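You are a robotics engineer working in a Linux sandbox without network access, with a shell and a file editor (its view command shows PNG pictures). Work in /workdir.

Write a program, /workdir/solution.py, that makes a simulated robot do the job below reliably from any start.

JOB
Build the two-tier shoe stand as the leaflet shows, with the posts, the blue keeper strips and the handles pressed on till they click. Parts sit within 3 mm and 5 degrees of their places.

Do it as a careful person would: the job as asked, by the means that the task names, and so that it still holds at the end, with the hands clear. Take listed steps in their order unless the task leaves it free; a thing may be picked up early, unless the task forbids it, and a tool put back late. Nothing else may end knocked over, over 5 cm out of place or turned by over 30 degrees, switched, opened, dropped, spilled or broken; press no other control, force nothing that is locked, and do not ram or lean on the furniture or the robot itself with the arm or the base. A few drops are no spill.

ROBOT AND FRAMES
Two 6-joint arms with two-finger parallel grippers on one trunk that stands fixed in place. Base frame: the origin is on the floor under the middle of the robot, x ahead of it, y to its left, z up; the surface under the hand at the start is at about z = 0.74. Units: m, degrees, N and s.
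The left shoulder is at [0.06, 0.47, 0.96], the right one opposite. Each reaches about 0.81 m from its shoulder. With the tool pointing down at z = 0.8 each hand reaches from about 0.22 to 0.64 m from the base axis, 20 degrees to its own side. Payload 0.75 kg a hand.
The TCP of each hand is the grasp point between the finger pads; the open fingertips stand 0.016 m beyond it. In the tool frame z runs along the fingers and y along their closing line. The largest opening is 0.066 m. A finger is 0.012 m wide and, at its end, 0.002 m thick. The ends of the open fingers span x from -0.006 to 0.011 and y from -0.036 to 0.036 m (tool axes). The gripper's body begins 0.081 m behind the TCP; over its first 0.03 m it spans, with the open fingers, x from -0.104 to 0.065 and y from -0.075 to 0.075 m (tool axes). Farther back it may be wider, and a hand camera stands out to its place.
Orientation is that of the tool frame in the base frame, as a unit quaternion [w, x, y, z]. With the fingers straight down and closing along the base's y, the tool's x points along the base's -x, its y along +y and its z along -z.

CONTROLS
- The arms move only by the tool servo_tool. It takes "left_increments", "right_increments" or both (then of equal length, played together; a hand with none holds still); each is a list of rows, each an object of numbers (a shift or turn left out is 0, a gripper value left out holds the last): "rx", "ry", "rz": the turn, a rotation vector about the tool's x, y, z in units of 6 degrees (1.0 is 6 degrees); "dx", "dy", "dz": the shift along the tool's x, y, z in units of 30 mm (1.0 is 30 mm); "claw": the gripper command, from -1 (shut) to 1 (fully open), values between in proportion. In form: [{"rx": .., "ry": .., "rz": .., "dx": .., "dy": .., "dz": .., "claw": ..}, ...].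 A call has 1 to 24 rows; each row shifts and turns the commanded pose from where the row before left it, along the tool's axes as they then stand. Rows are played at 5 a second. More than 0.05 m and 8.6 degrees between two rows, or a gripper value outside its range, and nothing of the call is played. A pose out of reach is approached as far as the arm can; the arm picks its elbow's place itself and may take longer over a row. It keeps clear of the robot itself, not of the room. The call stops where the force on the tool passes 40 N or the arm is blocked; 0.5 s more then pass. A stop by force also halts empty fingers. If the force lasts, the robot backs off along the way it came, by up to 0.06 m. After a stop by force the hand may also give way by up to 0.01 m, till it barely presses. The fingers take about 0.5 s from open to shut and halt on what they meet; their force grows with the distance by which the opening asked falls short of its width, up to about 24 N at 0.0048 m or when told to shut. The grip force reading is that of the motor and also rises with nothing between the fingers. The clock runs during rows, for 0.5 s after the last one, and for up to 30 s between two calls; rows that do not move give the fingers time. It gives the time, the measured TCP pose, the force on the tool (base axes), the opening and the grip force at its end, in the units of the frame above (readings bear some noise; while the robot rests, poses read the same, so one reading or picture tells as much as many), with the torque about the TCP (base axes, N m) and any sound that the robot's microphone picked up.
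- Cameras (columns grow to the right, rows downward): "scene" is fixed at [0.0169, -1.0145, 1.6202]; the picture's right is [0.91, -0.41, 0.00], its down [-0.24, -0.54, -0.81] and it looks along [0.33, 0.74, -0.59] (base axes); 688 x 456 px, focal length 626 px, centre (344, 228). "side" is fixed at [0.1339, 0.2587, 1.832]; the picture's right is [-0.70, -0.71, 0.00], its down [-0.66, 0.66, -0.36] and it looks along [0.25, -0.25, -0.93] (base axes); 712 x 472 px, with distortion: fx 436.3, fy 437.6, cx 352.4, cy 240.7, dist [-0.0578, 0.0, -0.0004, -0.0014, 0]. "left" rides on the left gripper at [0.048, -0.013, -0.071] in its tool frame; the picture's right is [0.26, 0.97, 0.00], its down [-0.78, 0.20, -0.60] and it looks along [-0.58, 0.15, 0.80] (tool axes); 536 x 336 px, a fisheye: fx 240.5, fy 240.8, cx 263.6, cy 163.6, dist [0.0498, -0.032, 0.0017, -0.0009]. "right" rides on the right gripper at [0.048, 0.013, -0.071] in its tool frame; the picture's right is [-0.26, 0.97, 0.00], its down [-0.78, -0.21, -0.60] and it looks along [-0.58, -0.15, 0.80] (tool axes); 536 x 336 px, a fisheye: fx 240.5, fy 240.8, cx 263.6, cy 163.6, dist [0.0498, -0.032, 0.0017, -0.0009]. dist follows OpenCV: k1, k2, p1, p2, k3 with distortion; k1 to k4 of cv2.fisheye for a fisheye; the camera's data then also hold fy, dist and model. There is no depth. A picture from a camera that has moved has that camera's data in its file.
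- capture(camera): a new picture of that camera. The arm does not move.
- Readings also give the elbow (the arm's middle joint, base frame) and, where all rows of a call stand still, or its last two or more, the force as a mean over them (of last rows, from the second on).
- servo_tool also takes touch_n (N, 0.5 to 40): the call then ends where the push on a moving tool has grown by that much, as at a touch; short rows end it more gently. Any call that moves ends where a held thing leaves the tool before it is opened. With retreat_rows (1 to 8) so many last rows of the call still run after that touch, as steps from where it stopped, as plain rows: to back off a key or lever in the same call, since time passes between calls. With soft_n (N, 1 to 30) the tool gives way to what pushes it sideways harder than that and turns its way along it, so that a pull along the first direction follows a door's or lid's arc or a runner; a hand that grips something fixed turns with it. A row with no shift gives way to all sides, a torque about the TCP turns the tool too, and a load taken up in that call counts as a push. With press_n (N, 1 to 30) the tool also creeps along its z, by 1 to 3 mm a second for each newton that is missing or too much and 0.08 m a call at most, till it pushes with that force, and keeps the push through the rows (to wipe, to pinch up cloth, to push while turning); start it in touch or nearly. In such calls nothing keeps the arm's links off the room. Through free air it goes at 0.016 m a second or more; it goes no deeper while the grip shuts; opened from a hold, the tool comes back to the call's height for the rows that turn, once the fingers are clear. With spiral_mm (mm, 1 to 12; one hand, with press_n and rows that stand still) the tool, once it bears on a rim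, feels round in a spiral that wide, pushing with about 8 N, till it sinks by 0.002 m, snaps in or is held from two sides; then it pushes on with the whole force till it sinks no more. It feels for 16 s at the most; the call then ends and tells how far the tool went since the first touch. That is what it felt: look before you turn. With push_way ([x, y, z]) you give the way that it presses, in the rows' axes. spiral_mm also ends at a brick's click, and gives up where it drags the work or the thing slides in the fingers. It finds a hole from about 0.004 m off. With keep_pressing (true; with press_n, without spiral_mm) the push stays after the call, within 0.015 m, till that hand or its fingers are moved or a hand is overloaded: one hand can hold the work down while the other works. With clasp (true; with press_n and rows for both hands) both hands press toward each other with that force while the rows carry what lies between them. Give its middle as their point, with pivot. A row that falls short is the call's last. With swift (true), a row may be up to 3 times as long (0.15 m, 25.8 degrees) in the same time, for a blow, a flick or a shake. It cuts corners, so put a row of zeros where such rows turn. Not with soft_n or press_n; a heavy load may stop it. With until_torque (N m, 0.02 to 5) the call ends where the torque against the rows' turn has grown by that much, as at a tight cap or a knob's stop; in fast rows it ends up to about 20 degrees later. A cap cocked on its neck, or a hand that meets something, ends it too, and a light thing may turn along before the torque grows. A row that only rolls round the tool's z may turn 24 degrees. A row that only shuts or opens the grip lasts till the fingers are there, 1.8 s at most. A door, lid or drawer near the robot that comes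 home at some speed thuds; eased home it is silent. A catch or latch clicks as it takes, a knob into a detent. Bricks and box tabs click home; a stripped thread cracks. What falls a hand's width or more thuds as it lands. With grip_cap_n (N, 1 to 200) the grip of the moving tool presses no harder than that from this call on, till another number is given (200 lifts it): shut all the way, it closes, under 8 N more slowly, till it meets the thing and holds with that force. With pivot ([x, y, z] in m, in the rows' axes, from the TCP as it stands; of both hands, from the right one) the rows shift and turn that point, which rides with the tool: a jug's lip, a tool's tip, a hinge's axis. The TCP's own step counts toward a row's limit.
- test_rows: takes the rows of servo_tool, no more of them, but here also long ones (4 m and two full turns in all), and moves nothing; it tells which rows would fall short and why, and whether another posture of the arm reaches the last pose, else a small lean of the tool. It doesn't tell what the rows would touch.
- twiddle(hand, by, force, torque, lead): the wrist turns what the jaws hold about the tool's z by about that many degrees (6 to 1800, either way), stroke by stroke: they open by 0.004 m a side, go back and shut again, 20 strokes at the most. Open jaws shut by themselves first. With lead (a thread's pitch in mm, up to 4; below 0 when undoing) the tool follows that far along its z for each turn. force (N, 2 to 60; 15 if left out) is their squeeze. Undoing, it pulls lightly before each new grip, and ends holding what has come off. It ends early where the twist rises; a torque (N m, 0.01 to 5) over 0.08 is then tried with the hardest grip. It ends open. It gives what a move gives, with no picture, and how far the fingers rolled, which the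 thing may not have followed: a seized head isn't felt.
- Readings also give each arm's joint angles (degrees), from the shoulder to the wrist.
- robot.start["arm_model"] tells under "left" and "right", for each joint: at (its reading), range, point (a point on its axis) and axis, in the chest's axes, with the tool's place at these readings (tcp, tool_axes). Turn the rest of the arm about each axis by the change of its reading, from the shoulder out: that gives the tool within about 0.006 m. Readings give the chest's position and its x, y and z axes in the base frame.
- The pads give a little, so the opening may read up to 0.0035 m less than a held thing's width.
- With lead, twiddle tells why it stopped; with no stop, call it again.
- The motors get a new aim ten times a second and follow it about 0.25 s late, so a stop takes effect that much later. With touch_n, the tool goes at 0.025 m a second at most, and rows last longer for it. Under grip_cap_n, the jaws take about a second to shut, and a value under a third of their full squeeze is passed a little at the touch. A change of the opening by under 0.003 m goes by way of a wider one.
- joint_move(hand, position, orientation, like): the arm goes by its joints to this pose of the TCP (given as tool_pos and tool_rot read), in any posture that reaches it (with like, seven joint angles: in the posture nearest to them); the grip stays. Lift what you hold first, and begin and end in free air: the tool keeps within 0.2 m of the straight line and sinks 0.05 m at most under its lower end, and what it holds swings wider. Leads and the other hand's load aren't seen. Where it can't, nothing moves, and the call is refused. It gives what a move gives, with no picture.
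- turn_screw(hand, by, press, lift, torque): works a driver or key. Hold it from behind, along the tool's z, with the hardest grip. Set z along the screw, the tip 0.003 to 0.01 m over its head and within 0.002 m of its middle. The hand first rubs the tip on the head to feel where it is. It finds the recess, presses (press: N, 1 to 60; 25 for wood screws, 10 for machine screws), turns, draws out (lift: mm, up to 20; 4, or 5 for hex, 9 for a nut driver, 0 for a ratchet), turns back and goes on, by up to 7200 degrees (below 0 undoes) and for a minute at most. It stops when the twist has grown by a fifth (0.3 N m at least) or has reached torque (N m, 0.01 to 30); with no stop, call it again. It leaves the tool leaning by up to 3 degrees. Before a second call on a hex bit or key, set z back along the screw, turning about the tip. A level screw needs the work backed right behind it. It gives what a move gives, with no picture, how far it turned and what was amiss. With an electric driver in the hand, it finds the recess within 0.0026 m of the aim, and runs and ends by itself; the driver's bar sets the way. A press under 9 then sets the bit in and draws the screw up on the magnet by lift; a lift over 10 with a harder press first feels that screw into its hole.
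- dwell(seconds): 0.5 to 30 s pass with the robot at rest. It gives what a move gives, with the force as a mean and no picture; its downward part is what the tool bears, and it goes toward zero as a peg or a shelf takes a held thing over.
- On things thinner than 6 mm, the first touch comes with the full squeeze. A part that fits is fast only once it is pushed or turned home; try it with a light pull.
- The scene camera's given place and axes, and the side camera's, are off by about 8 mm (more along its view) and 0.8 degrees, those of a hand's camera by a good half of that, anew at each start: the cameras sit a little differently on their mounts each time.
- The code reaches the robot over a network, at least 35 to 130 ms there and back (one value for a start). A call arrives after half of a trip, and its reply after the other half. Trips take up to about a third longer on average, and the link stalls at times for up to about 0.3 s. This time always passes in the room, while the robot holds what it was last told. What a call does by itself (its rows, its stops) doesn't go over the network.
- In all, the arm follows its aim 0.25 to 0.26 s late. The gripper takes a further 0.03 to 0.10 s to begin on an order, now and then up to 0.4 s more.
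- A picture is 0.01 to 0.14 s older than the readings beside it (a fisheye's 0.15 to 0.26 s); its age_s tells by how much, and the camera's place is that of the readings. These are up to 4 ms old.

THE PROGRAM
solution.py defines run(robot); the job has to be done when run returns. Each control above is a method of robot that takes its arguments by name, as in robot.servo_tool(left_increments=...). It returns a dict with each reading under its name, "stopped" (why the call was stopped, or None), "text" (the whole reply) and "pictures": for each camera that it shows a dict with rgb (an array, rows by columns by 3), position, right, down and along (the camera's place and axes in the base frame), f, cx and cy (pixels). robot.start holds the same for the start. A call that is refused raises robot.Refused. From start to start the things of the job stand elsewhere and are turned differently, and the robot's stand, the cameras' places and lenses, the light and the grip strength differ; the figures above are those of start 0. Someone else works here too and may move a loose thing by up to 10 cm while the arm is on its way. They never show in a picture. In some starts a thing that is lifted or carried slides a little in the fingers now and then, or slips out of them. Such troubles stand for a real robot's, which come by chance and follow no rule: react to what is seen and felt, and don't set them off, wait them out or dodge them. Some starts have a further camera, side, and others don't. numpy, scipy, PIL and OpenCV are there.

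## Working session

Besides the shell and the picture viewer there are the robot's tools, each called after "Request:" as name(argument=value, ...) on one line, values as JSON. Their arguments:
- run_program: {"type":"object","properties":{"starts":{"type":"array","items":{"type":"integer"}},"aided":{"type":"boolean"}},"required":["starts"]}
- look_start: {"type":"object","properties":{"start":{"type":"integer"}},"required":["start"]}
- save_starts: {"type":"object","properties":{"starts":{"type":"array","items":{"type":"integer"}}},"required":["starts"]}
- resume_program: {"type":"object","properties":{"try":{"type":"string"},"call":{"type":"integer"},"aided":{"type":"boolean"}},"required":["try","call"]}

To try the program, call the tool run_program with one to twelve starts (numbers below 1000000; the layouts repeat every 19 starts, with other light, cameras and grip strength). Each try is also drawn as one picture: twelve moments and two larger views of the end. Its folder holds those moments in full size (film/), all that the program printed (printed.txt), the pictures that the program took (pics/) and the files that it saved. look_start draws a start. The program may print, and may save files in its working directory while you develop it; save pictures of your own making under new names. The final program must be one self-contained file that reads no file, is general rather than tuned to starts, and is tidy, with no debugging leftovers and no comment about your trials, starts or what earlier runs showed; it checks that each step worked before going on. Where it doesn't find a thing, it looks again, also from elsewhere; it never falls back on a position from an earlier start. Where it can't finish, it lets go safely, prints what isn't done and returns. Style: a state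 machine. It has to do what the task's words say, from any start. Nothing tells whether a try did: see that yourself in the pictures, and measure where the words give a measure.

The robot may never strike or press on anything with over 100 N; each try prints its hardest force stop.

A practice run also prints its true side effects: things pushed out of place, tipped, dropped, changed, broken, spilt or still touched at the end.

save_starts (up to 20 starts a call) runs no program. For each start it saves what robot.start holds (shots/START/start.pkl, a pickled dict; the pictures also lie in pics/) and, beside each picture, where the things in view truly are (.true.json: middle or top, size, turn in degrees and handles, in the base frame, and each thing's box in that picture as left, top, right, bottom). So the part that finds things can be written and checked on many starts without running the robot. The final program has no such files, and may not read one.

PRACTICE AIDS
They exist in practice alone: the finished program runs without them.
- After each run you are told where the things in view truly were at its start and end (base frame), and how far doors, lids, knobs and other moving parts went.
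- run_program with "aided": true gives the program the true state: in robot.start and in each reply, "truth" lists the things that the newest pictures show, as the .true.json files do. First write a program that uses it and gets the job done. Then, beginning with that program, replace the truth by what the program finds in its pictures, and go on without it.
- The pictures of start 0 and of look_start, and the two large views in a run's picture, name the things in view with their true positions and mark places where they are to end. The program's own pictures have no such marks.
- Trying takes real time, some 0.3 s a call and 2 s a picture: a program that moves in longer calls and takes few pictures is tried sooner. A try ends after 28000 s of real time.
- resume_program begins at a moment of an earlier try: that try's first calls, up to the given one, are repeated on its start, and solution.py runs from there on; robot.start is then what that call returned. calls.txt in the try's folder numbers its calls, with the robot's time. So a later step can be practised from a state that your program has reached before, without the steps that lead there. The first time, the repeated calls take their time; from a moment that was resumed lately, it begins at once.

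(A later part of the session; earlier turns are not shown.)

```bash
cd /workdir; cat src/e_calib.py src/f_find.py src/g_arm.py
```

```text
# --------------------------------------------------------------- calibration

FINGER_EDGES = MM * np.array([[(13.7, 43.9, -8), (8.9, 34.45, 14.5)], [(6.5, 33.13, 15.6), (-1, 33.13, 15.6)],
                              [(-1.3, 33.05, 14), (-14.6, 36.5, -25)]])


class Sightings:
    """What one hand camera has shown of its own open fingers and of the base frame."""

    def __init__(self, model, views):
        self.model, self.lens = model, views[0]
        light = np.median([view.rgb.mean(2) for view in views], axis=0)
        dark = (cv2.resize(light, None, fx=4, fy=4, interpolation=cv2.INTER_CUBIC) < 0.5).astype(np.uint8)
        outside, inside = (cv2.distanceTransform(mask, cv2.DIST_L2, 5) for mask in (1 - dark, dark))
        self.finger_distance = cv2.GaussianBlur((outside - inside).astype(float), (0, 0), 2.8) / 4
        edge = np.vstack([spaced(a, b, 2 * MM) for a, b in FINGER_EDGES])
        self.finger_points = np.vstack([edge, edge * (1, -1, 1)])
        self.joints, self.cameras, self.weights = np.zeros((0, 6)), np.zeros((0, 4, 4)), np.zeros((0, 6, 6))

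    def add(self, view, evidence):
        spread = np.linalg.inv(evidence + np.eye(6)) + np.diag(np.repeat([0.3 * MM, 0.06 * DEG], 3) ** 2)
        self.joints = np.vstack([self.joints, [view.joints]])
        self.cameras = np.vstack([self.cameras, [view.T]])
        self.weights = np.vstack([self.weights, [np.linalg.cholesky(np.linalg.inv(spread)).T]])

    def finger_misses(self, mount):
        pixels = self.lens.project(self.finger_points, mount) * 4 + 1.5
        return map_coordinates(self.finger_distance, pixels.T[::-1], order=1, mode="nearest")

    def rough_errors(self):
        """Errors that shift the camera to where the fingers look about right."""
        shifts = np.array(list(itertools.product(np.arange(-15, 16, 2.5) * MM, repeat=3)))
        costs = [np.minimum(abs(self.finger_misses(shifted(self.model.stated_mount, s))), 8).sum() for s in shifts]
        return np.r_[np.zeros(12), shifts[np.argmin(costs)], 0 * X]

    def misses(self, errors, correction):
        """Groups of weighted misses: one for each finger point and one for each view."""
        model = self.model.with_errors(errors)
        steps = difference(correction @ self.cameras, model.camera(self.joints))
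        return [self.finger_misses(model.mount)[:, None] / 0.7, np.einsum("nij,nj->ni", self.weights, steps)]


def calibrated(all_sightings, frame):
    """The arm models and the frame pose that agree best with the sightings."""
    def unpacked(x):
        return x[3:].reshape(-1, 18) * ArmModel.SPREAD, frame @ flat_pose(*x[:3] * 0.01, z=0)

    def groups(x):
        errors, moved = unpacked(x)
        return [g for seen, e in zip(all_sightings, errors) for g in seen.misses(e, moved @ inverse(frame))]

    def flat(x):
        return np.concatenate([(g * w).ravel() for g, w in zip(groups(x), weights)] + [x[3:]])

    x = np.concatenate([0 * X] + [seen.rough_errors() / ArmModel.SPREAD for seen in all_sightings])
    for width in (300, 30, 10, 4, 4, 4):
        weights = [(1 + (norm(g)[:, None] / width) ** 2) ** -0.5 for g in groups(x)]
        misses = flat(x)
        slopes = np.array([flat(x + step) - misses for step in np.eye(len(x)) * 1e-4]).T / 1e-4
        x = x - np.linalg.lstsq(slopes, misses, rcond=None)[0]
    errors, moved = unpacked(x)
    return [seen.model.with_errors(e) for seen, e in zip(all_sightings, errors)], moved


# ------------------------------------------------------------- finding parts

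CELL = 4 * MM
TABLE_GRID = np.stack(np.meshgrid(np.arange(0.16, 0.92, CELL), np.arange(-0.7, 0.8, CELL), TABLE), axis=-1)[:, :, 0]


def rolled(degrees, axis=X, about=0 * X, height=None):
    """A turn about a point given in mm, which then lies at that height."""
    T = pose(mm(*about), turn(axis * degrees * DEG)) @ pose(-mm(*about))
    return T if height is None else shifted(T, mm(0, 0, height) - mm(*about))


# The ways in which each part may rest, the usual one first: its pose, and the levels (mm) at which to look for it.
RESTS = {
    FRAME: [(pose(), (17,))],
    STRIP: [(pose(), (6,)), (rolled(90, X, (0, 0, 6), 12), (6, 20))],
    BAR: [(pose(), (8,))],
    HANDLE: [(pose(), (12, 55, 85)), (rolled(90, X, (0, 0, 45), 10), (10,))],
    POST: [(pose(mm(0, 0, 6)), (55, 85, 120, 165)), (rolled(90, Y, (0, 0, 90), 9), (9,))],
    ROD: [(pose(mm(0, 0, 17)), (17,)), (pose(mm(0, 0, 5)), (5,))],
}

# Poses of a part that give nearly the same outline.
LOOK_ALIKES = {
    BAR: [rolled(yaw, Z) @ rolled(roll, X, (0, 0, 13)) for roll in (0, 90, 180, 270) for yaw in (0, 180)],
    POST: [pose(), rolled(180, X, (0, 0, 90))],
}


def best_views(views, part, count):
    points = apply(part.T, part.shape.hull)
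    sizes = [np.mean(sample(view.usable, view.project(points)) / norm(points - view.T[:3, 3]) ** 2) for view in views]
    return [views[k] for k in np.argsort(sizes)[::-1][:count] if sizes[k] > 0]


def overlaps(part, others):
    points = apply(part.T, part.shape.hull)
    return any(np.mean(cKDTree(apply(other.T, other.shape.skin)).query(points)[0] < 5 * MM) > 0.3 for other in others)


class Survey:
    """Maps of the table, level by level, that tell where all views see a part's colour."""

    def __init__(self, views, known=()):
        self.views, self.known, self.maps = views, list(known), {}
        self.unexplained = [view.usable * (1 - view.cover(known)) for view in views]

    def level(self, colour, height):
        key = colour, round(height / MM)
        if key not in self.maps:
            votes, voters = 0.1, 0.2
            for view, mask in zip(self.views, self.unexplained):
                pixels = view.project(TABLE_GRID + Z * height)
                votes = votes + sample(view.likeness(colour) * mask, pixels)
                voters = voters + sample(mask, pixels)
            self.maps[key] = np.float32(votes / voters) ** 2
        return self.maps[key]

    def matches(self, shape, rest, heights, count):
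        """The best scores and poses for a shape that rests in that way."""
        half = int(norm(apply(rest, shape.hull)[:, :2]).max() / CELL) + 5
        side = np.arange(-2 * half, 2 * half + 1) * CELL / 2
        plane = np.stack(np.meshgrid(side, side, 0.0), axis=-1).reshape(-1, 3)
        cuts = np.float32([shape.contains(apply(inverse(rest), plane + Z * h)).reshape(len(side), -1) for h in heights])
        rims = np.float32([cv2.dilate(cut, np.ones((11, 11))) - cv2.dilate(cut, np.ones((3, 3))) for cut in cuts])
        kernels = [4 * cv2.GaussianBlur(kernel, (3, 3), 0) for kernel in cuts / cuts.sum() - rims / rims.sum()]
        yaws = np.arange(0, 2 * np.pi, 1.6 / (half - 4))
        best, best_yaw = np.full(TABLE_GRID.shape[:2], -1.0), np.zeros(TABLE_GRID.shape[:2])
        for yaw in yaws:
            warp = cv2.getRotationMatrix2D((2 * half, 2 * half), -yaw / DEG, 1)
            score = sum(cv2.filter2D(self.level(shape.colour, h), -1, cv2.warpAffine(k, warp, k.shape)[::2, ::2],
                                     borderType=cv2.BORDER_CONSTANT) for h, k in zip(heights, kernels))
            best_yaw[score > best] = yaw
            best = np.maximum(best, score)
        peaks = np.argwhere((best == cv2.dilate(best, np.ones((9, 9)))) & (best > 0.15))
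        peaks = sorted(map(tuple, peaks), key=lambda cell: -best[cell])[:count]
        return [(best[cell], flat_pose(*TABLE_GRID[cell][:2], best_yaw[cell]) @ rest) for cell in peaks]

    def confirmed(self, shape, T, tilt):
        """The part, fitted to the pictures' edges near that pose, or None if they don't show it."""
        views, fits = best_views(self.views, Part(shape, T), 5), {}
        cameras = [view.T for view in views]
        for twin in LOOK_ALIKES.get(shape, [pose()]):
            part = Part(shape, T @ twin)
            middle = pose(apply(part.T, shape.hull).mean(0), turn(Z * yaw_of(T)))
            priors = [Prior(part, (10 if shape is ROD else 3, 2.5, tilt), (tilt, tilt, 1.5), axes=middle)]
            fit = Fit([(view, part) for view in views], priors + [Prior(view, 0.5, 0.08) for view in views], self.known)
            fits[part] = fit.merit(part), *fit.support(part)
            for view, camera in zip(views, cameras):
                view.T = camera
        part = max(fits, key=fits.get)
        trace("candidate", shape.name, np.round(part.T[:3, 3] / MM), sorted(np.round(list(fits.values()), 2).tolist())[::-1][:2])
        merit, count, share = fits[part]
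        return part if count > 60 and share > 0.45 and merit > 0.25 * count else None

    def find(self, shape, count, rests, tilt=0.5):
        """Up to count parts of a shape that are not known yet."""
        found = []
        matches = [match for rest, heights in rests for match in self.matches(shape, rest, mm(*heights), 4 * count + 4)]
        for _, T in sorted(matches, key=lambda match: -match[0]):
            if len(found) < count and not overlaps(Part(shape, T), self.known):
                trace("score", round(_, 2))
                part = self.confirmed(shape, T, tilt)
                if part and not overlaps(part, self.known):
                    found.append(part)
                    self.known.append(part)
        return found


def frame_fit(view, frame, millimetres, degrees):
    """Fits a camera's pose to the frame; None if the picture doesn't confirm it."""
    fit = Fit([(view, frame)], [Prior(view, millimetres, degrees)])
    count, share = fit.support()
    return fit if count > 150 and share > 0.62 else None


def calibrate(models, all_views):
    """Finds the base frame in both arms' views; gives the corrected arm models and the frame, or None."""
    frame = Part(FRAME, pose())
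    models, _ = calibrated([Sightings(model, views) for model, views in zip(models, all_views)], frame.T)
    all_sightings = [Sightings(model, views) for model, views in zip(models, all_views)]
    for seen, views in zip(all_sightings, all_views):
        finds = []
        for view in views:
            view.T = seen.model.camera(view.joints)
            for _, T in Survey([view]).matches(FRAME, pose(), mm(17), 1):
                T = T if T[0, 0] > 0 else T @ rolled(180, Z)
                fit = frame_fit(view, Part(FRAME, T), 8, 1.5)
                finds += [(np.prod(fit.support()), view, T, fit)] if fit else []
            if len(finds) == 3:
                break
        if not finds:
            return None
        _, view, T, fit = max(finds, key=lambda find: find[0])
        if seen is all_sightings[0]:
            frame.T = T
        view.T = frame.T @ inverse(T) @ view.T
        seen.add(view, fit.evidence)
    for millimetres, degrees in ((8, 1.5), (5, 0.7)):
        models, frame.T = calibrated(all_sightings, frame.T)
        all_sightings = [Sightings(model, views) for model, views in zip(models, all_views)]
        for seen, views in zip(all_sightings, all_views):
            for view in views:
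                view.T = seen.model.camera(view.joints)
                fit = frame_fit(view, frame, millimetres, degrees)
                if fit:
                    seen.add(view, fit.evidence)
    trace("sightings", [len(seen.joints) for seen in all_sightings])
    if min(len(seen.joints) for seen in all_sightings) < 4:
        return None
    models, frame.T = calibrated(all_sightings, frame.T)
    return models, frame


# ------------------------------------------------------------------ the arms

OPEN = 0.066
GIVE = np.array([0.2, 0.2, 0.18, 0.5, 0.5, 0.5]) * DEG  # how far each joint yields to one newton metre
JOINT_LEVERS = np.array([0.45, 0.45, 0.35, 0.15, 0.2, 0.1])  # about how far a radian of each joint moves the hand
PAD_X = 3.5 * MM  # the middle of the finger pads, across the tool


class Setback(Exception):
    """A step that did not work."""


def hand_spheres(opening):
    """Centres and radii of spheres that fill the hand; each radius includes the room that this bit needs."""
    finger = mm((1.5, 1.5, 13.5, 2.2), (6, 1.5, 13.5, 2.2), (-1, 3, 6, 3.5), (7.5, 3, 6, 3.5), (-3, 5, -4, 6),
                (8.5, 5, -4, 6), (-5, 9, -17, 10), (9, 9, -17, 10), (-8, 13, -35, 15), (14, 13, -35, 16),
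                (-10, 16, -58, 20), (16, 16, -58, 22))
    finger[:, 1] += opening / 2
    body = [(0, y, -98, 28) for y in (-58, -30, 30, 58)] + [(46, y, -85, 28) for y in (-13, 13)]
    body += [(0, 0, z, 48) for z in (-115, -155, -200)] + [(-50, 0, -135, 28)]
    body += [(-80, y, -122, 36) for y in (-14, 14)]
    return np.vstack([finger, finger * (1, -1, 1, 1), mm(*body)])


def joint_lag(q, way):
    """How far friction and weight keep each joint from its aim after it has moved that way."""
    wrist = forward(0 * X, q)[0] @ (0, 0, -HAND, 1)
    lifting = 0.9 + 8 * norm(wrist[:2]) ** 2
    return DEG * np.where(way > 0, (-0.13, 0.25, -0.05, -0.16, -0.16, -0.14), (0.13, lifting, 0.75, 0.16, 0.16, 0.14))


class Arm:
    """One arm: its readings, its calibrated model, its camera and what it holds."""

    def __init__(self, robot, side, readings):
        self.robot, self.side, self.readings = robot, side, readings
        self.sign = 1 if side == "left" else -1
        self.shoulder = np.array(readings["chest position"]) + (0.06, 0.47 * self.sign, 0)
        self.lens = View(robot.capture(camera=side)["pictures"][side])
        self.model = ArmModel(self.shoulder, inverse(self.stated_pose()) @ self.lens.T)
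        self.library = posture_library(self)
        self.aim, self.way = self.joints(), np.ones(6)
        self.opening = OPEN
        self.table_colour = self.clear_sight = None
        self.load = self.grasp = None

    def read(self, name):
        return np.array(self.readings[f"{self.side}_{name}"])

    def stated_pose(self):
        return pose(self.read("tool_pos"), Rotation.from_quat(np.roll(self.read("tool_rot"), -1)).as_matrix())

    def joints(self):
        """The joint angles, refined by the finer reading of the tool's pose."""
        q = self.read("joint angles")[[0, 1, 3, 4, 5, 6]] * np.where([1, 0, 0, 1, 0, 1], -self.sign, 1) * DEG
        weights = np.repeat([7.0, 0.8], 3)
        miss = difference(self.stated_pose(), forward(self.shoulder, q)[0]) * weights
        slopes = jacobian(q) * weights[:, None]
        return q + np.linalg.solve(slopes.T @ slopes + np.eye(6), slopes.T @ miss)

    @property
    def T(self):
        return self.model.tool(self.joints())

    def spheres(self, q, opening=None):
        """Centres and radii of spheres that fill the hand and the arm in an array of postures."""
        hand = hand_spheres(self.opening if opening is None else opening)
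        T, elbow = forward(0 * X, q + self.model.offsets)
        shares = np.linspace(0, 0.85, 7)[:, None]
        elbow, wrist = elbow[..., None, :], apply_each(T, -HAND * Z[None])
        centres = np.concatenate([apply_each(T, hand[:, :3]), elbow + shares * (wrist - elbow)], axis=-2)
        return apply(self.model.foot, centres), np.r_[hand[:, 3], np.full(len(shares), 0.05)]

    def bulk(self, q):
        """The same spheres, and more for the load."""
        centres, radii = self.spheres(q)
        hull = apply(inverse(self.grasp), self.load.shape.hull) if self.load else np.zeros((0, 3))
        centres = np.concatenate([centres, apply_each(self.model.tool(q), hull)], axis=-2)
        return centres, np.r_[radii, np.full(len(hull), 3 * MM)]

    def hold(self, part):
        """Notes that the part, as it now stands, is fast in this hand."""
        self.load, self.grasp = part, inverse(part.T) @ self.T

    def _note(self, reply):
        self.readings.update(reply)
        for heard in re.findall(r"heard: (.*)", reply.get("text", "")):
            self.readings["sounds"] += re.findall(r"snap|click|pop", heard)
            trace("heard", heard)
        if self.load:
            self.load.T = self.T @ inverse(self.grasp)
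        return reply

    def look(self):
        view = View(self.robot.capture(camera=self.side)["pictures"][self.side], self.table_colour, self.joints())
        self.model.foot = self.model.calibrated_foot
        view.T = self.model.camera(view.joints)
        self._note({})
        return view

    def trust(self, view):
        """Corrects the model, for postures near this one, by the camera's fitted pose."""
        self.model.foot = view.T @ inverse(self.model.camera(view.joints)) @ self.model.foot
        if self.load:
            self.hold(self.load)

    def learn_camera(self, views):
        """Learns the table's colour and the open fingers' outline from many views."""
        colours = np.array([view.table_colour for view in views])
        self.table_colour = np.median(colours / colours[:, 1:2], axis=0) * np.median(colours[:, 1])
        for view in views:
            view.balance(self.table_colour)
        clear = np.median([view.usable for view in views], axis=0)
        self.clear_sight = ramp(cv2.blur(clear, (61, 61), borderType=cv2.BORDER_CONSTANT), 0.7, 1)

    def posture(self, x, y, z, heading, lean, roll):
        """The joint angles for a pose that is given for the left arm and mirrored for the right."""
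        axes = tool_axes(-self.sign * heading * DEG, lean * DEG, -self.sign * roll * DEG)
        return self.model.joints(pose((x, y * self.sign, z), axes))

    def restate_aim(self):
        """Gives the aim as an absolute pose, so that errors of the relative steps don't pile up."""
        T = forward(self.shoulder, self.aim)[0]
        quaternion = np.roll(Rotation.from_matrix(T[:3, :3]).as_quat(), 1)
        try:
            self._note(self.robot.joint_move(hand=self.side, position=T[:3, 3].tolist(),
                                             orientation=quaternion.tolist()))
        except self.robot.Refused:
            self._note(self.robot.dwell(seconds=0.5))

    def play(self, aims, opening=None):
        """Sends the motors through these joint aims, one a row."""
        poses = forward(self.shoulder, np.vstack([self.aim, aims]))[0]
        rows = []
        for step in inverse(poses[:-1]) @ poses[1:]:
            shift, spun = step[:3, 3] / 0.03, turn_vector(step[:3, :3]) / (6 * DEG)
            count = int(max(norm(shift), norm(spun)) / 1.4) + 1
            rows += [np.r_[turn(-spun * 6 * DEG * k / count) @ shift, spun] / count for k in range(count)]
        rows = [dict(zip(("dx", "dy", "dz", "rx", "ry", "rz"), row.tolist())) for row in rows]
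        if opening is not None:
            rows[0]["claw"], self.opening = 2 * opening / OPEN - 1, opening
        self.aim = np.array(aims[-1])
        for first in range(0, len(rows), 24):
            reply = self._note(self.robot.servo_tool(**{f"{self.side}_increments": rows[first:first + 24]}))
            if reply["stopped"]:
                self.aim = self.joints()
                raise Setback(f"the {self.side} arm was stopped: {reply['stopped']}")

    def follow(self, postures):
        """Goes through the postures, one a row, leading each joint by its expected lag."""
        aims, last = [], self.joints()
        for q in postures:
            moved = abs(q - last) > 0.04 * DEG
            self.way, last = np.where(moved, np.sign(q - last), self.way), np.where(moved, q, last)
            aims.append(q - joint_lag(q, self.way))
        self.play(aims)

    def sweep(self, route, clearance=lambda postures: np.ones(len(postures))):
        """Goes straight in the joints from posture to posture, slowing at the corners and where room is short."""
        postures, shares = [], np.linspace(0, 1, 41)
        for a, b in zip([self.joints()] + route, route):
            rows = max(abs(b - a).max() / (7 * DEG), norm((b - a) * JOINT_LEVERS) / 0.035, 0.1)
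            pace = 0.15 + 0.85 * ramp(clearance(a + np.outer(shares[1:], b - a)), 0, 35 * MM)
            clock = np.r_[0, np.cumsum(np.diff(shares) * rows / pace)]
            count = int(clock[-1]) + 1
            ticks = np.r_[0.5:count, count] / count * clock[-1]
            postures += list(a + np.outer(np.interp(ticks, clock, shares), b - a))
        self.follow(postures)
        self.restate_aim()

    def line(self, goal, step=10 * MM):
        """Moves the tool straight to a pose, slowing toward the end."""
        start = self.T
        change = difference(goal, start)
        count = int(max(norm(change[:3]) / step, norm(change[3:]) / (4 * DEG))) + 3
        shares = 1 - np.linspace(1, 0, count + 1)[1:] ** 1.8
        self.follow(self.model.joints(np.array([nudged(start, change * share) for share in shares])))

    def lower(self, goal, step=3 * MM):
        """Steps over a pose that lies nearly straight below, and goes slowly down to it."""
        height = max(self.T[2, 3] - goal[2, 3], 0)
        heights = np.linspace(height, 0, int(height / step) + 3)[1:]
        self.follow(self.model.joints(np.array([shifted(goal, h * Z) for h in heights])))

    def press(self, goal, newtons):
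        """Leads the joints beyond a pose so that the tool presses straight down there."""
        q = self.model.joints(goal)
        torques = -newtons * jacobian(q)[2]
        self.way = np.where(abs(torques) > 0.3, np.sign(torques), self.way)
        self.play(np.linspace(self.aim, q - joint_lag(q, self.way) + GIVE * torques, 4)[1:])

    def set_opening(self, opening):
        """Opens or shuts the fingers, with the arm eased so that it pushes no way."""
        q = self.joints()
        self.play([q - (joint_lag(q, self.way) + joint_lag(q, -self.way)) / 2] * 3, opening)
        self.opening = max(opening, float(self.read("grip_width")))
```

```bash
cd /workdir; cat src/h_kit.py src/i_plan.py
```

```text
# ------------------------------------------------- grasps and the leaflet

NEVER = np.inf


def fan(site, closing, approach, depth, width, leans, cost=0.0):
    """Grasps of one site that lean about the closing line, with the camera on either side."""
    grasps = []
    for lean, sign in itertools.product(leans, (1, -1)):
        along = turn(closing * lean * DEG) @ approach
        axes = np.array([np.cross(sign * closing, along), sign * closing, along]).T
        grasps.append((pose(site - axes @ (PAD_X, 0, depth * MM), axes), width * MM, cost + (lean / 60) ** 2))
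    return grasps


class Handling:
    """How a kind of part is gripped, which turns leave it the same, and how it goes into its place."""

    def __init__(self, fans, twins, pegs, travel, snaps=False):
        grasps, self.twins = [], np.array(twins)
        for grasp in itertools.chain(*fans):
            if all(abs(self.twins @ grasp[0] - other[0]).max((1, 2)).min() > 1e-6 for other in grasps):
                grasps.append(grasp)
        self.grasps, self.widths, self.fitting_costs = map(np.array, zip(*grasps))
        self.all_grasps = self.twins[:, None] @ self.grasps
        self.opening = self.widths.max() + 14 * MM
        self.pegs, self.travel, self.snaps = mm(*pegs), travel * MM, snaps

    def twin_near(self, T, wanted):
        twins = T @ self.twins
        return twins[np.argmin(norm(difference(twins, wanted)))]


def leans(most):
    return range(-most, most + 1, 15)


HALF_TURNS = [pose(), rolled(180, Z)]
HANDLING = {
    ROD: Handling([fan(mm(x, 0, 0), Y, -Z, 8, 10, leans(45), x / 12) for x in (0, 30, 70)],
                  [half @ rolled(spun) for half in HALF_TURNS for spun in range(0, 360, 15)],
                  [(-HALF_WIDTH, 0, 0), (HALF_WIDTH, 0, 0)], BAR_TOP - POCKET_FLOOR),
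    STRIP: Handling([fan(mm(x, 0, 8), Y, -Z, 11, 24, leans(60), x / 10) for x in (0, 18, 36, 58)]
                    + [fan(mm(45, 4, 6.3), Z, -Y, 8, STRIP_TOP, (-30, 0, 30), NEVER)],
                    HALF_TURNS, [(x, 0, 0) for x in PINS], PIN_TOP - BAR_TOP, snaps=True),
    POST: Handling([fan(mm(0, 0, z), Y, unit(X - Z), 5, width, leans(30), cost)
                    for z, width, cost in ((85, 17.4, 0.5), (120, 17.4, 0), (170, 11.8, 2))],
                   [rolled(spun, Z) for spun in range(0, 360, 20)], [(0, 0, 0)], POST_FOOT, snaps=True),
    BAR: Handling([fan(mm(x, 0, 13), Y, -Z, 8, 24, leans(60), (x / 25) ** 2) for x in (-70, -36, 0, 36, 70)]
                  + [fan(mm(x, y, z), closing, approach, 9, width, (-30, 0, 30), NEVER) for x in (-68, 0, 68)
                     for y, z, closing, approach, width in ((0, 7, Y, Z, 24), (4, 11, Z, -Y, 20), (-4, 11, Z, Y, 20))],
                  [pose()], [(x, 0, 0) for x in ENDS], POST_TOP - POST_SHOULDER),
    HANDLE: Handling([fan(arch(angle * DEG), Y, -Z, 6, 15.4, leans(60), (90 - angle) / 5) for angle in (90, 75, 60, 35)]
                     + [fan(arch(90 * DEG), *apply(rolled(aside), [Y, -Z]), 6, 15.4, leans(45), aside / 20)
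                        for aside in (20, 40)]
                     + [fan(arch(angle * DEG), unit(arch(angle * DEG) * (1, 1, 1.2)), turn(X * aside * DEG) @ -Z,
                            10, 15.4, (-30, 0, 30), NEVER) for angle in (90, 45) for aside in (90, -90)],
                     HALF_TURNS, [(x, 0, 0) for x in ENDS], POST_TOP - POST_SHOULDER - RING_TOP, snaps=True),
}


class Slot:
    """A part's place on the frame, the slots that bear its pegs, and the part once it sits there."""

    def __init__(self, name, shape, x=0, y=0, z=0, yaw=0, bases=()):
        self.name, self.shape, self.bases = name, shape, bases
        self.place = pose(mm(x, y, z), turn(Z * yaw * DEG))
        self.part = None

    def seat(self, frame):
        """Where the part is to sit, going by where its bases really are."""
        pegs = HANDLING[self.shape].pegs
        drawn = apply(frame.T @ self.place, pegs)
        real = np.array([apply(base.part.T @ inverse(base.place) @ self.place, peg) for base, peg in zip(self.bases, pegs)])
        swing = np.cross(unit(drawn[-1] - drawn[0]), unit(real[-1] - real[0]))
        return nudged(frame.T @ self.place, np.r_[(real - drawn).mean(0), swing])


def leaflet_slots():
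    """The frame's own slot and all the others, in the leaflet's order."""
    sides = {"right": -HALF_WIDTH, "left": HALF_WIDTH}
    ends = {"far": HALF_DEPTH, "near": -HALF_DEPTH}

    def tier(name, z, bars):
        rods = [Slot(f"{name} rod {k + 1}", ROD, x, 0, z + POCKET_FLOOR + ROD_RADIUS, 90, bars)
                for k, x in enumerate(POCKETS[::-1])]
        return rods + [Slot(f"{name} {side} keeper strip", STRIP, 0, y, z + BAR_TOP, 0, (bar, bar))
                       for (side, y), bar in zip(sides.items(), bars)]

    base = Slot("base frame", FRAME)
    posts = {(end, side): Slot(f"{end} {side} post", POST, x, y, UPPER_TIER - POST_SHOULDER, 0, (base,))
             for end, x in ends.items() for side, y in reversed(sides.items())}
    pairs = {side: (posts["near", side], posts["far", side]) for side in sides}
    bars = [Slot("right side bar", BAR, 0, -HALF_WIDTH, UPPER_TIER, 180, pairs["right"][::-1]),
            Slot("left side bar", BAR, 0, HALF_WIDTH, UPPER_TIER, 0, pairs["left"])]
    handles = [Slot(f"{side} handle", HANDLE, 0, y, UPPER_TIER + RING_TOP, 0, pairs[side])
               for side, y in reversed(sides.items())]
    return [base, *tier("lower", LOWER_TIER, (base, base)), *posts.values(), *bars[::-1],
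            *tier("upper", UPPER_TIER, bars), *handles]


# ------------------------------------------------------------------ planning

STAND_OFF = 55 * MM  # from this far back an empty hand comes to a grasp
LIFT = 45 * MM
HOVER = 25 * MM
MARGIN = 20 * MM
HANDOVER_COST = 6


def backed(T, distance=STAND_OFF):
    return T @ pose(-distance * Z)


def gaps(first, second):
    """The least gap between two sets of spheres, each given as centres and radii."""
    (a, a_radii), (b, b_radii) = first, second
    squares = (a * a).sum(-1)[..., None] + (b * b).sum(-1)[..., None, :] - 2 * a @ np.swapaxes(b, -1, -2)
    return (np.sqrt(abs(squares)) - a_radii[:, None] - b_radii).min((-1, -2))


def cells(points):
    return (points[..., :2] - TABLE_GRID[0, 0, :2]) / CELL


def footprint(parts):
    return np.int32(cells(np.vstack([apply(part.T, part.shape.skin) for part in parts])).round())


class Site:
    """What stays put: the bare table between the holders, and the leaflet behind the frame's first place."""

    def __init__(self, frame, parts, wood):
        self.T = frame.T
        self.bare = cv2.fillConvexPoly(np.zeros(wood.shape, np.uint8), cv2.convexHull(footprint(parts)), 1) * ~wood

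    def resting_places(self, shape, parts):
        """Poses in which a shape can lie on the table among the parts, and the gaps that it leaves."""
        bare = self.bare.copy()
        bare.flat[np.ravel_multi_index(footprint(parts).T[::-1], bare.shape, mode="clip")] = 0
        spare = cv2.distanceTransform(bare, cv2.DIST_L2, 5) * CELL
        lying = RESTS[shape][shape in (POST, ROD)][0]
        spots = np.array([pose(spot) for spot in TABLE_GRID[::4, ::4][bare[::4, ::4] > 0]])
        places = np.concatenate([spots @ rolled(yaw, Z) @ lying for yaw in range(0, 360, 10)])
        gap = sample(spare, cells(apply_each(places, shape.hull))).min(1)
        return places[gap > 10 * MM], gap[gap > 10 * MM]


class Room:
    """The table, the leaflet and some parts, as things to keep clear of."""

    def __init__(self, parts, site):
        self.tree = cKDTree(np.vstack([-Z] + [apply(part.T, part.shape.skin) for part in parts]))
        self.parts, self.site = parts, site

    def distance(self, points):
        x, y, z = np.moveaxis(apply(inverse(self.site.T), points), -1, 0)
        leaflet = np.max([0.135 + 0.3 * z - x, 0.15 * (abs(y) - 0.2), z - 0.32], axis=0)
        parts = self.tree.query(points, eps=0.02, distance_upper_bound=0.09)[0]
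        return np.min([parts, leaflet, points[..., 2] - TABLE], axis=0)

    def clearances(self, spheres):
        """The gap to each sphere, of whose radius a fifth is only there to spare."""
        return self.distance(spheres[0]) - 0.8 * spheres[1]

    def clearance(self, spheres):
        return self.clearances(spheres).min(-1)


def strain(q):
    """A cost that grows as a posture nears the joints' limits."""
    spare = np.minimum(q - JOINT_LOW, JOINT_HIGH - q)
    return np.where(within_range(q), np.sum(ramp(spare, 20 * DEG, 0) ** 2, axis=-1) + 0.3 * q[..., 3] ** 2, NEVER)


def pose_costs(arm, room, poses, opening, costs=0):
    """Adds to the costs what it takes to hold the hand in each of the tool poses."""
    q = arm.model.joints(poses)
    costs = costs + strain(q) / 4
    usable = costs < NEVER
    spheres = arm.spheres(q[usable], opening)
    ease = (room.clearances(spheres) / (4 * MM + 0.4 * spheres[1])).min(-1)
    costs[usable] += np.where(ease > 0, 4 * ramp(ease, 1, 0) ** 2, NEVER)
    return costs


def stand_offs(arm, room, poses, opening, costs=0):
    """For each grasp, the better of the stand-offs behind and above it, and the costs with that way added."""
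    behind = pose_costs(arm, room, backed(poses, STAND_OFF / 3), opening, costs)
    behind = pose_costs(arm, room, backed(poses), OPEN, behind)
    above = pose_costs(arm, room, shifted(poses, STAND_OFF / 3 * Z), opening, costs + 1)
    above = pose_costs(arm, room, shifted(poses, STAND_OFF * Z), OPEN, above)
    return np.where((above < behind)[..., None, None], shifted(poses, STAND_OFF * Z), backed(poses)), np.minimum(above, behind)


def grasp_costs(arm, room, poses, opening, lift):
    """For each tool pose, the cost of coming to it with open fingers and of going straight up from it."""
    costs = pose_costs(arm, room, shifted(poses, lift * Z), opening, pose_costs(arm, room, poses, opening))
    return stand_offs(arm, room, poses, opening, costs)[1]


class Stage:
    """A hand at a tool pose with one of a part's grasps."""

    def __init__(self, arm, T, grasp, part=None):
        self.arm, self.T, self.grasp, self.part = arm, T, grasp, part


class Meeting:
    """The best poses in which two hands can hold a part together, for each pair of its grasps."""

    def __init__(self, arms, room, shape):
        handling, self.arms = HANDLING[shape], arms
        yaws = (0,) if shape is POST else range(0, 360, 30)
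        rolls = (0,) if shape in (POST, ROD) else range(0, 360, 45)
        middle = pose(-shape.hull.mean(0))
        places = [pose((room.site.T[0, 3] - back, 0, z)) @ rolled(yaw, Z) @ rolled(roll) @ middle
                  for back, z in ((0.14, 0.90), (0.18, 0.96), (0.14, 1.04)) for yaw in yaws for roll in rolls]
        self.poses = np.array(places)[:, None, None] @ handling.all_grasps
        self.costs = []
        for arm in arms:
            postures = arm.model.joints(np.array([self.poses, backed(self.poses)]))
            costs = strain(postures).mean(0) + 3 * (self.poses[..., 2, 3] - 0.9)
            costs[room.distance(apply_each(np.array(places), shape.hull)).min(1) < MARGIN] = NEVER
            usable = costs < NEVER
            costs[usable] += np.where(room.clearance(arm.spheres(postures[:, usable], OPEN)).min(0) > MARGIN, 0, NEVER)
            self.costs.append(np.float32(costs))
        hand = np.float32(hand_spheres(handling.opening))
        centres, radii = np.float32(apply_each(handling.all_grasps, hand[:, :3])), hand[:, 3]
        gap = np.array([gaps((own, radii), (centres, radii)) for own in centres[0]])
        self.crowding = np.float32(np.where(gap > 15 * MM, 2 * ramp(gap, 45 * MM, 15 * MM), NEVER))
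        between = (inverse(handling.twins)[:, None] @ handling.twins)[:, :, None]
        self.relative = abs(between - handling.twins).max((3, 4)).argmin(2)
        self.table = np.array([self._choices(k).min((0, 1, 2)) for k in range(len(handling.grasps))])

    def _choices(self, first_grasp):
        """Costs by place, the first hand's twin, the second hand's twin and its grasp."""
        first, second = self.costs
        return first[:, :, first_grasp, None, None] + second[:, None] + self.crowding[first_grasp][self.relative]

    def costs_from(self, giver):
        return self.table if giver is self.arms[0] else self.table.T

    def stages(self, giver, given, taken):
        order = 1 if giver is self.arms[0] else -1
        grasps = (given, taken)[::order]
        choices = self._choices(grasps[0])[..., grasps[1]]
        place, *twins = np.unravel_index(choices.argmin(), choices.shape)
        return [Stage(arm, self.poses[place, twin, k], k) for arm, twin, k in zip(self.arms, twins, grasps)][::order]


def cheapest_stages(arm, room, parts, lift, extra_costs=0):
    """For each grasp: its least cost on any of the parts, and the stage that has it."""
    handling = HANDLING[parts[0].shape]
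    poses = np.concatenate([part.T @ handling.all_grasps for part in parts])
    costs = grasp_costs(arm, room, poses, handling.opening, lift) + np.repeat(extra_costs, len(handling.twins))[:, None]
    return [(costs[best, k], [Stage(arm, poses[best, k], k, parts[best // len(handling.twins)])])
            for k, best in enumerate(costs.argmin(0))]


def picking_stages(arm, room, parts, frame):
    """The ways to pick up one of the parts; those go first that the stand would hem in or the other arm can't reach."""
    places = np.array([part.T[:3, 3] for part in parts])
    apart = cKDTree(apply(frame.T, FRAME.hull)).query(places)[0]
    extra = 40 * np.minimum(apart, 0.16) - 8 * arm.sign * places[:, 1]
    return cheapest_stages(arm, room, parts, LIFT, extra - extra.min())


def cheapest(ways):
    return min(ways, key=lambda way: way[0])


def plan_transfer(arms, room, shape, beginnings, seat):
    """The cheapest stages that bring a part to its seat, with up to three handovers; None if there are none."""
    handling, meeting, ways, best = HANDLING[shape], None, beginnings, (NEVER, None)
    seated = [Part(shape, seat)]
    built = Room(room.parts + seated, room.site)
    endings = {arm: cheapest_stages(arm, built, seated, handling.travel + HOVER) for arm in arms}
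    for handovers in range(4):
        for arm in arms:
            for (cost, stages), (last_cost, last), fitting in zip(ways[arm], endings[arm], handling.fitting_costs):
                best = cheapest([best, (cost + last_cost + fitting, stages + last)])
        if best[0] <= min(cost for arm in arms for cost, _ in ways[arm]) + HANDOVER_COST:
            break
        meeting, earlier, ways = meeting or Meeting(arms, room, shape), ways, {}
        for giver, taker in (arms, arms[::-1]):
            costs = np.array([[cost] for cost, _ in earlier[giver]]) + meeting.costs_from(giver) + HANDOVER_COST
            ways[taker] = [(costs[given, taken], earlier[giver][given][1] + [(giver, given, taken)])
                           for taken, given in enumerate(costs.argmin(0))]
    trace("plan cost", round(best[0], 2))
    if best[1] is None:
        return None
    first, *handovers, last = best[1]
    return [first] + [stage for handover in handovers for stage in meeting.stages(*handover)] + [last]


def posture_library(arm):
    """Many easy postures with the hand over the table."""
    low, high = (0.2, -0.15, 0.8, -1.2, -0.3, -np.pi), (0.7, 0.6, 1.25, 1.2, 1.3, np.pi)
    x, y, z, aside, lean, roll = np.random.default_rng(0).uniform(low, high, (60000, 6)).T
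    poses = np.tile(pose(), (len(x), 1, 1))
    poses[:, :3, 3] = np.c_[x, y * arm.sign, z]
    poses[:, :3, :3] = tool_axes(np.arctan2(y * arm.sign - arm.shoulder[1], x - arm.shoulder[0]) + aside, lean, roll)
    postures = backward(arm.shoulder, poses)
    return postures[strain(postures) < 0.9]


def shortest_route(nodes, open_between):
    """A short chain of postures from the first node to the second, or None."""
    length = norm((nodes[:, None] - nodes) * JOINT_LEVERS) + 0.05
    cost, routes = np.full(length.shape, NEVER), {0: []}
    cost[0, 1:] = length[0, 1:]
    for _ in range(2500):
        a, b = np.unravel_index(np.argmin(cost + 1.3 * length[1]), cost.shape)
        if cost[a, b] == NEVER or 1 in routes:
            break
        if open_between(nodes[a], nodes[b]):
            routes[b] = routes[a] + [nodes[b]]
            cost[b] = cost[a, b] + length[b]
            cost[:, list(routes)] = NEVER
        cost[a, b] = NEVER
    trace("route", len(nodes), _, len(routes.get(1, ())))
    return routes.get(1)


def plan_route(arm, goal, clearance):
    """Postures between which the arm can go straight in its joints to the goal; None if there is no way."""
    ends = np.array([arm.joints(), goal])
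    tools, lanes = arm.model.tool(ends), [ends]
    for tool, least in zip(tools, np.minimum(clearance(ends) - 2 * MM, 2 * MM)):
        for way in (Z, -tool[:3, 2]):
            lane = arm.model.joints(np.array([shifted(tool, way * far) for far in np.arange(0.02, 0.27, 0.02)]))
            lanes.append(lane[np.cumprod(within_range(lane) & (clearance(lane) > least)) > 0])
    lanes = np.vstack(lanes)
    lane_clearance = clearance(lanes)

    def free(postures):
        """Less than the usual margin will do only on the straight lanes that lead out from the ends."""
        apart = norm((postures[:, None] - lanes) * JOINT_LEVERS)
        return clearance(postures) > np.minimum((lane_clearance - 3 * MM + 0.15 * apart).min(1), MARGIN)

    def open_between(a, b):
        postures = spaced(a * JOINT_LEVERS, b * JOINT_LEVERS, 10 * MM) / JOINT_LEVERS
        return free(postures[len(postures) % 5 // 2::5]).all() and free(postures).all()

    exits = arm.model.joints(np.concatenate([shifted(backed(tools, back), Z * up)
                                             for back in (0, 0.05, 0.1) for up in np.arange(0, 0.29, 0.04)]))
    blends = np.random.default_rng(0).choice(len(exits), (2, 60))
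    detours = np.vstack([exits[blends].mean(0), np.c_[exits[blends[0], :5], exits[blends[1], 5]], arm.library[:120]])
    for nodes in (exits, np.vstack([exits, detours])):
        route = shortest_route(np.vstack([ends, nodes[within_range(nodes) & free(nodes)]]), open_between)
        if route:
            return route
    return None


def plan_viewpoint(arm, worker, points, parts, clearance):
    """A posture from which the arm's camera sees the points well, across the working hand's line of sight."""
    postures = np.vstack([[arm.joints()], arm.library])
    cameras = arm.model.camera(postures)
    eyes = cameras[:, None, :3, 3]
    rays, ranges = unit(points - eyes), norm(points - eyes)
    own_rays = unit(points - worker.model.camera(worker.joints())[:3, 3])
    worth = (0.1 + norm(np.cross(rays, own_rays)) ** 2) * ramp(-rays[..., 2], 0.1, 0.45) / np.maximum(ranges, 0.14) ** 2
    worth *= sample(arm.clear_sight, arm.lens.project(apply_each(inverse(cameras), points), pose()))
    worth[0] *= 1.5
    best = np.argsort(-worth.sum(1))[:600]
    centres, radii = worker.spheres(worker.joints())
    along = np.clip(np.einsum("npk,nsk->nps", rays[best], centres - eyes[best]), 0, ranges[best, :, None] - 15 * MM)
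    passes = norm(eyes[best, None] + along[..., None] * rays[best, :, None] - centres) - radii
    worth = worth[best] * (passes.min(2) > 0) * (clearance(postures[best]) > 1.5 * MARGIN)[:, None]
    for k, point in enumerate(points):
        for part in parts:
            hits = part.shape.depth(apply(inverse(part.T), point), -rays[best, k] @ part.T[:3, :3])
            worth[hits < NEVER, k] *= 0.3
    return postures[best[worth.sum(1).argmax()]] if worth.any() else None
```

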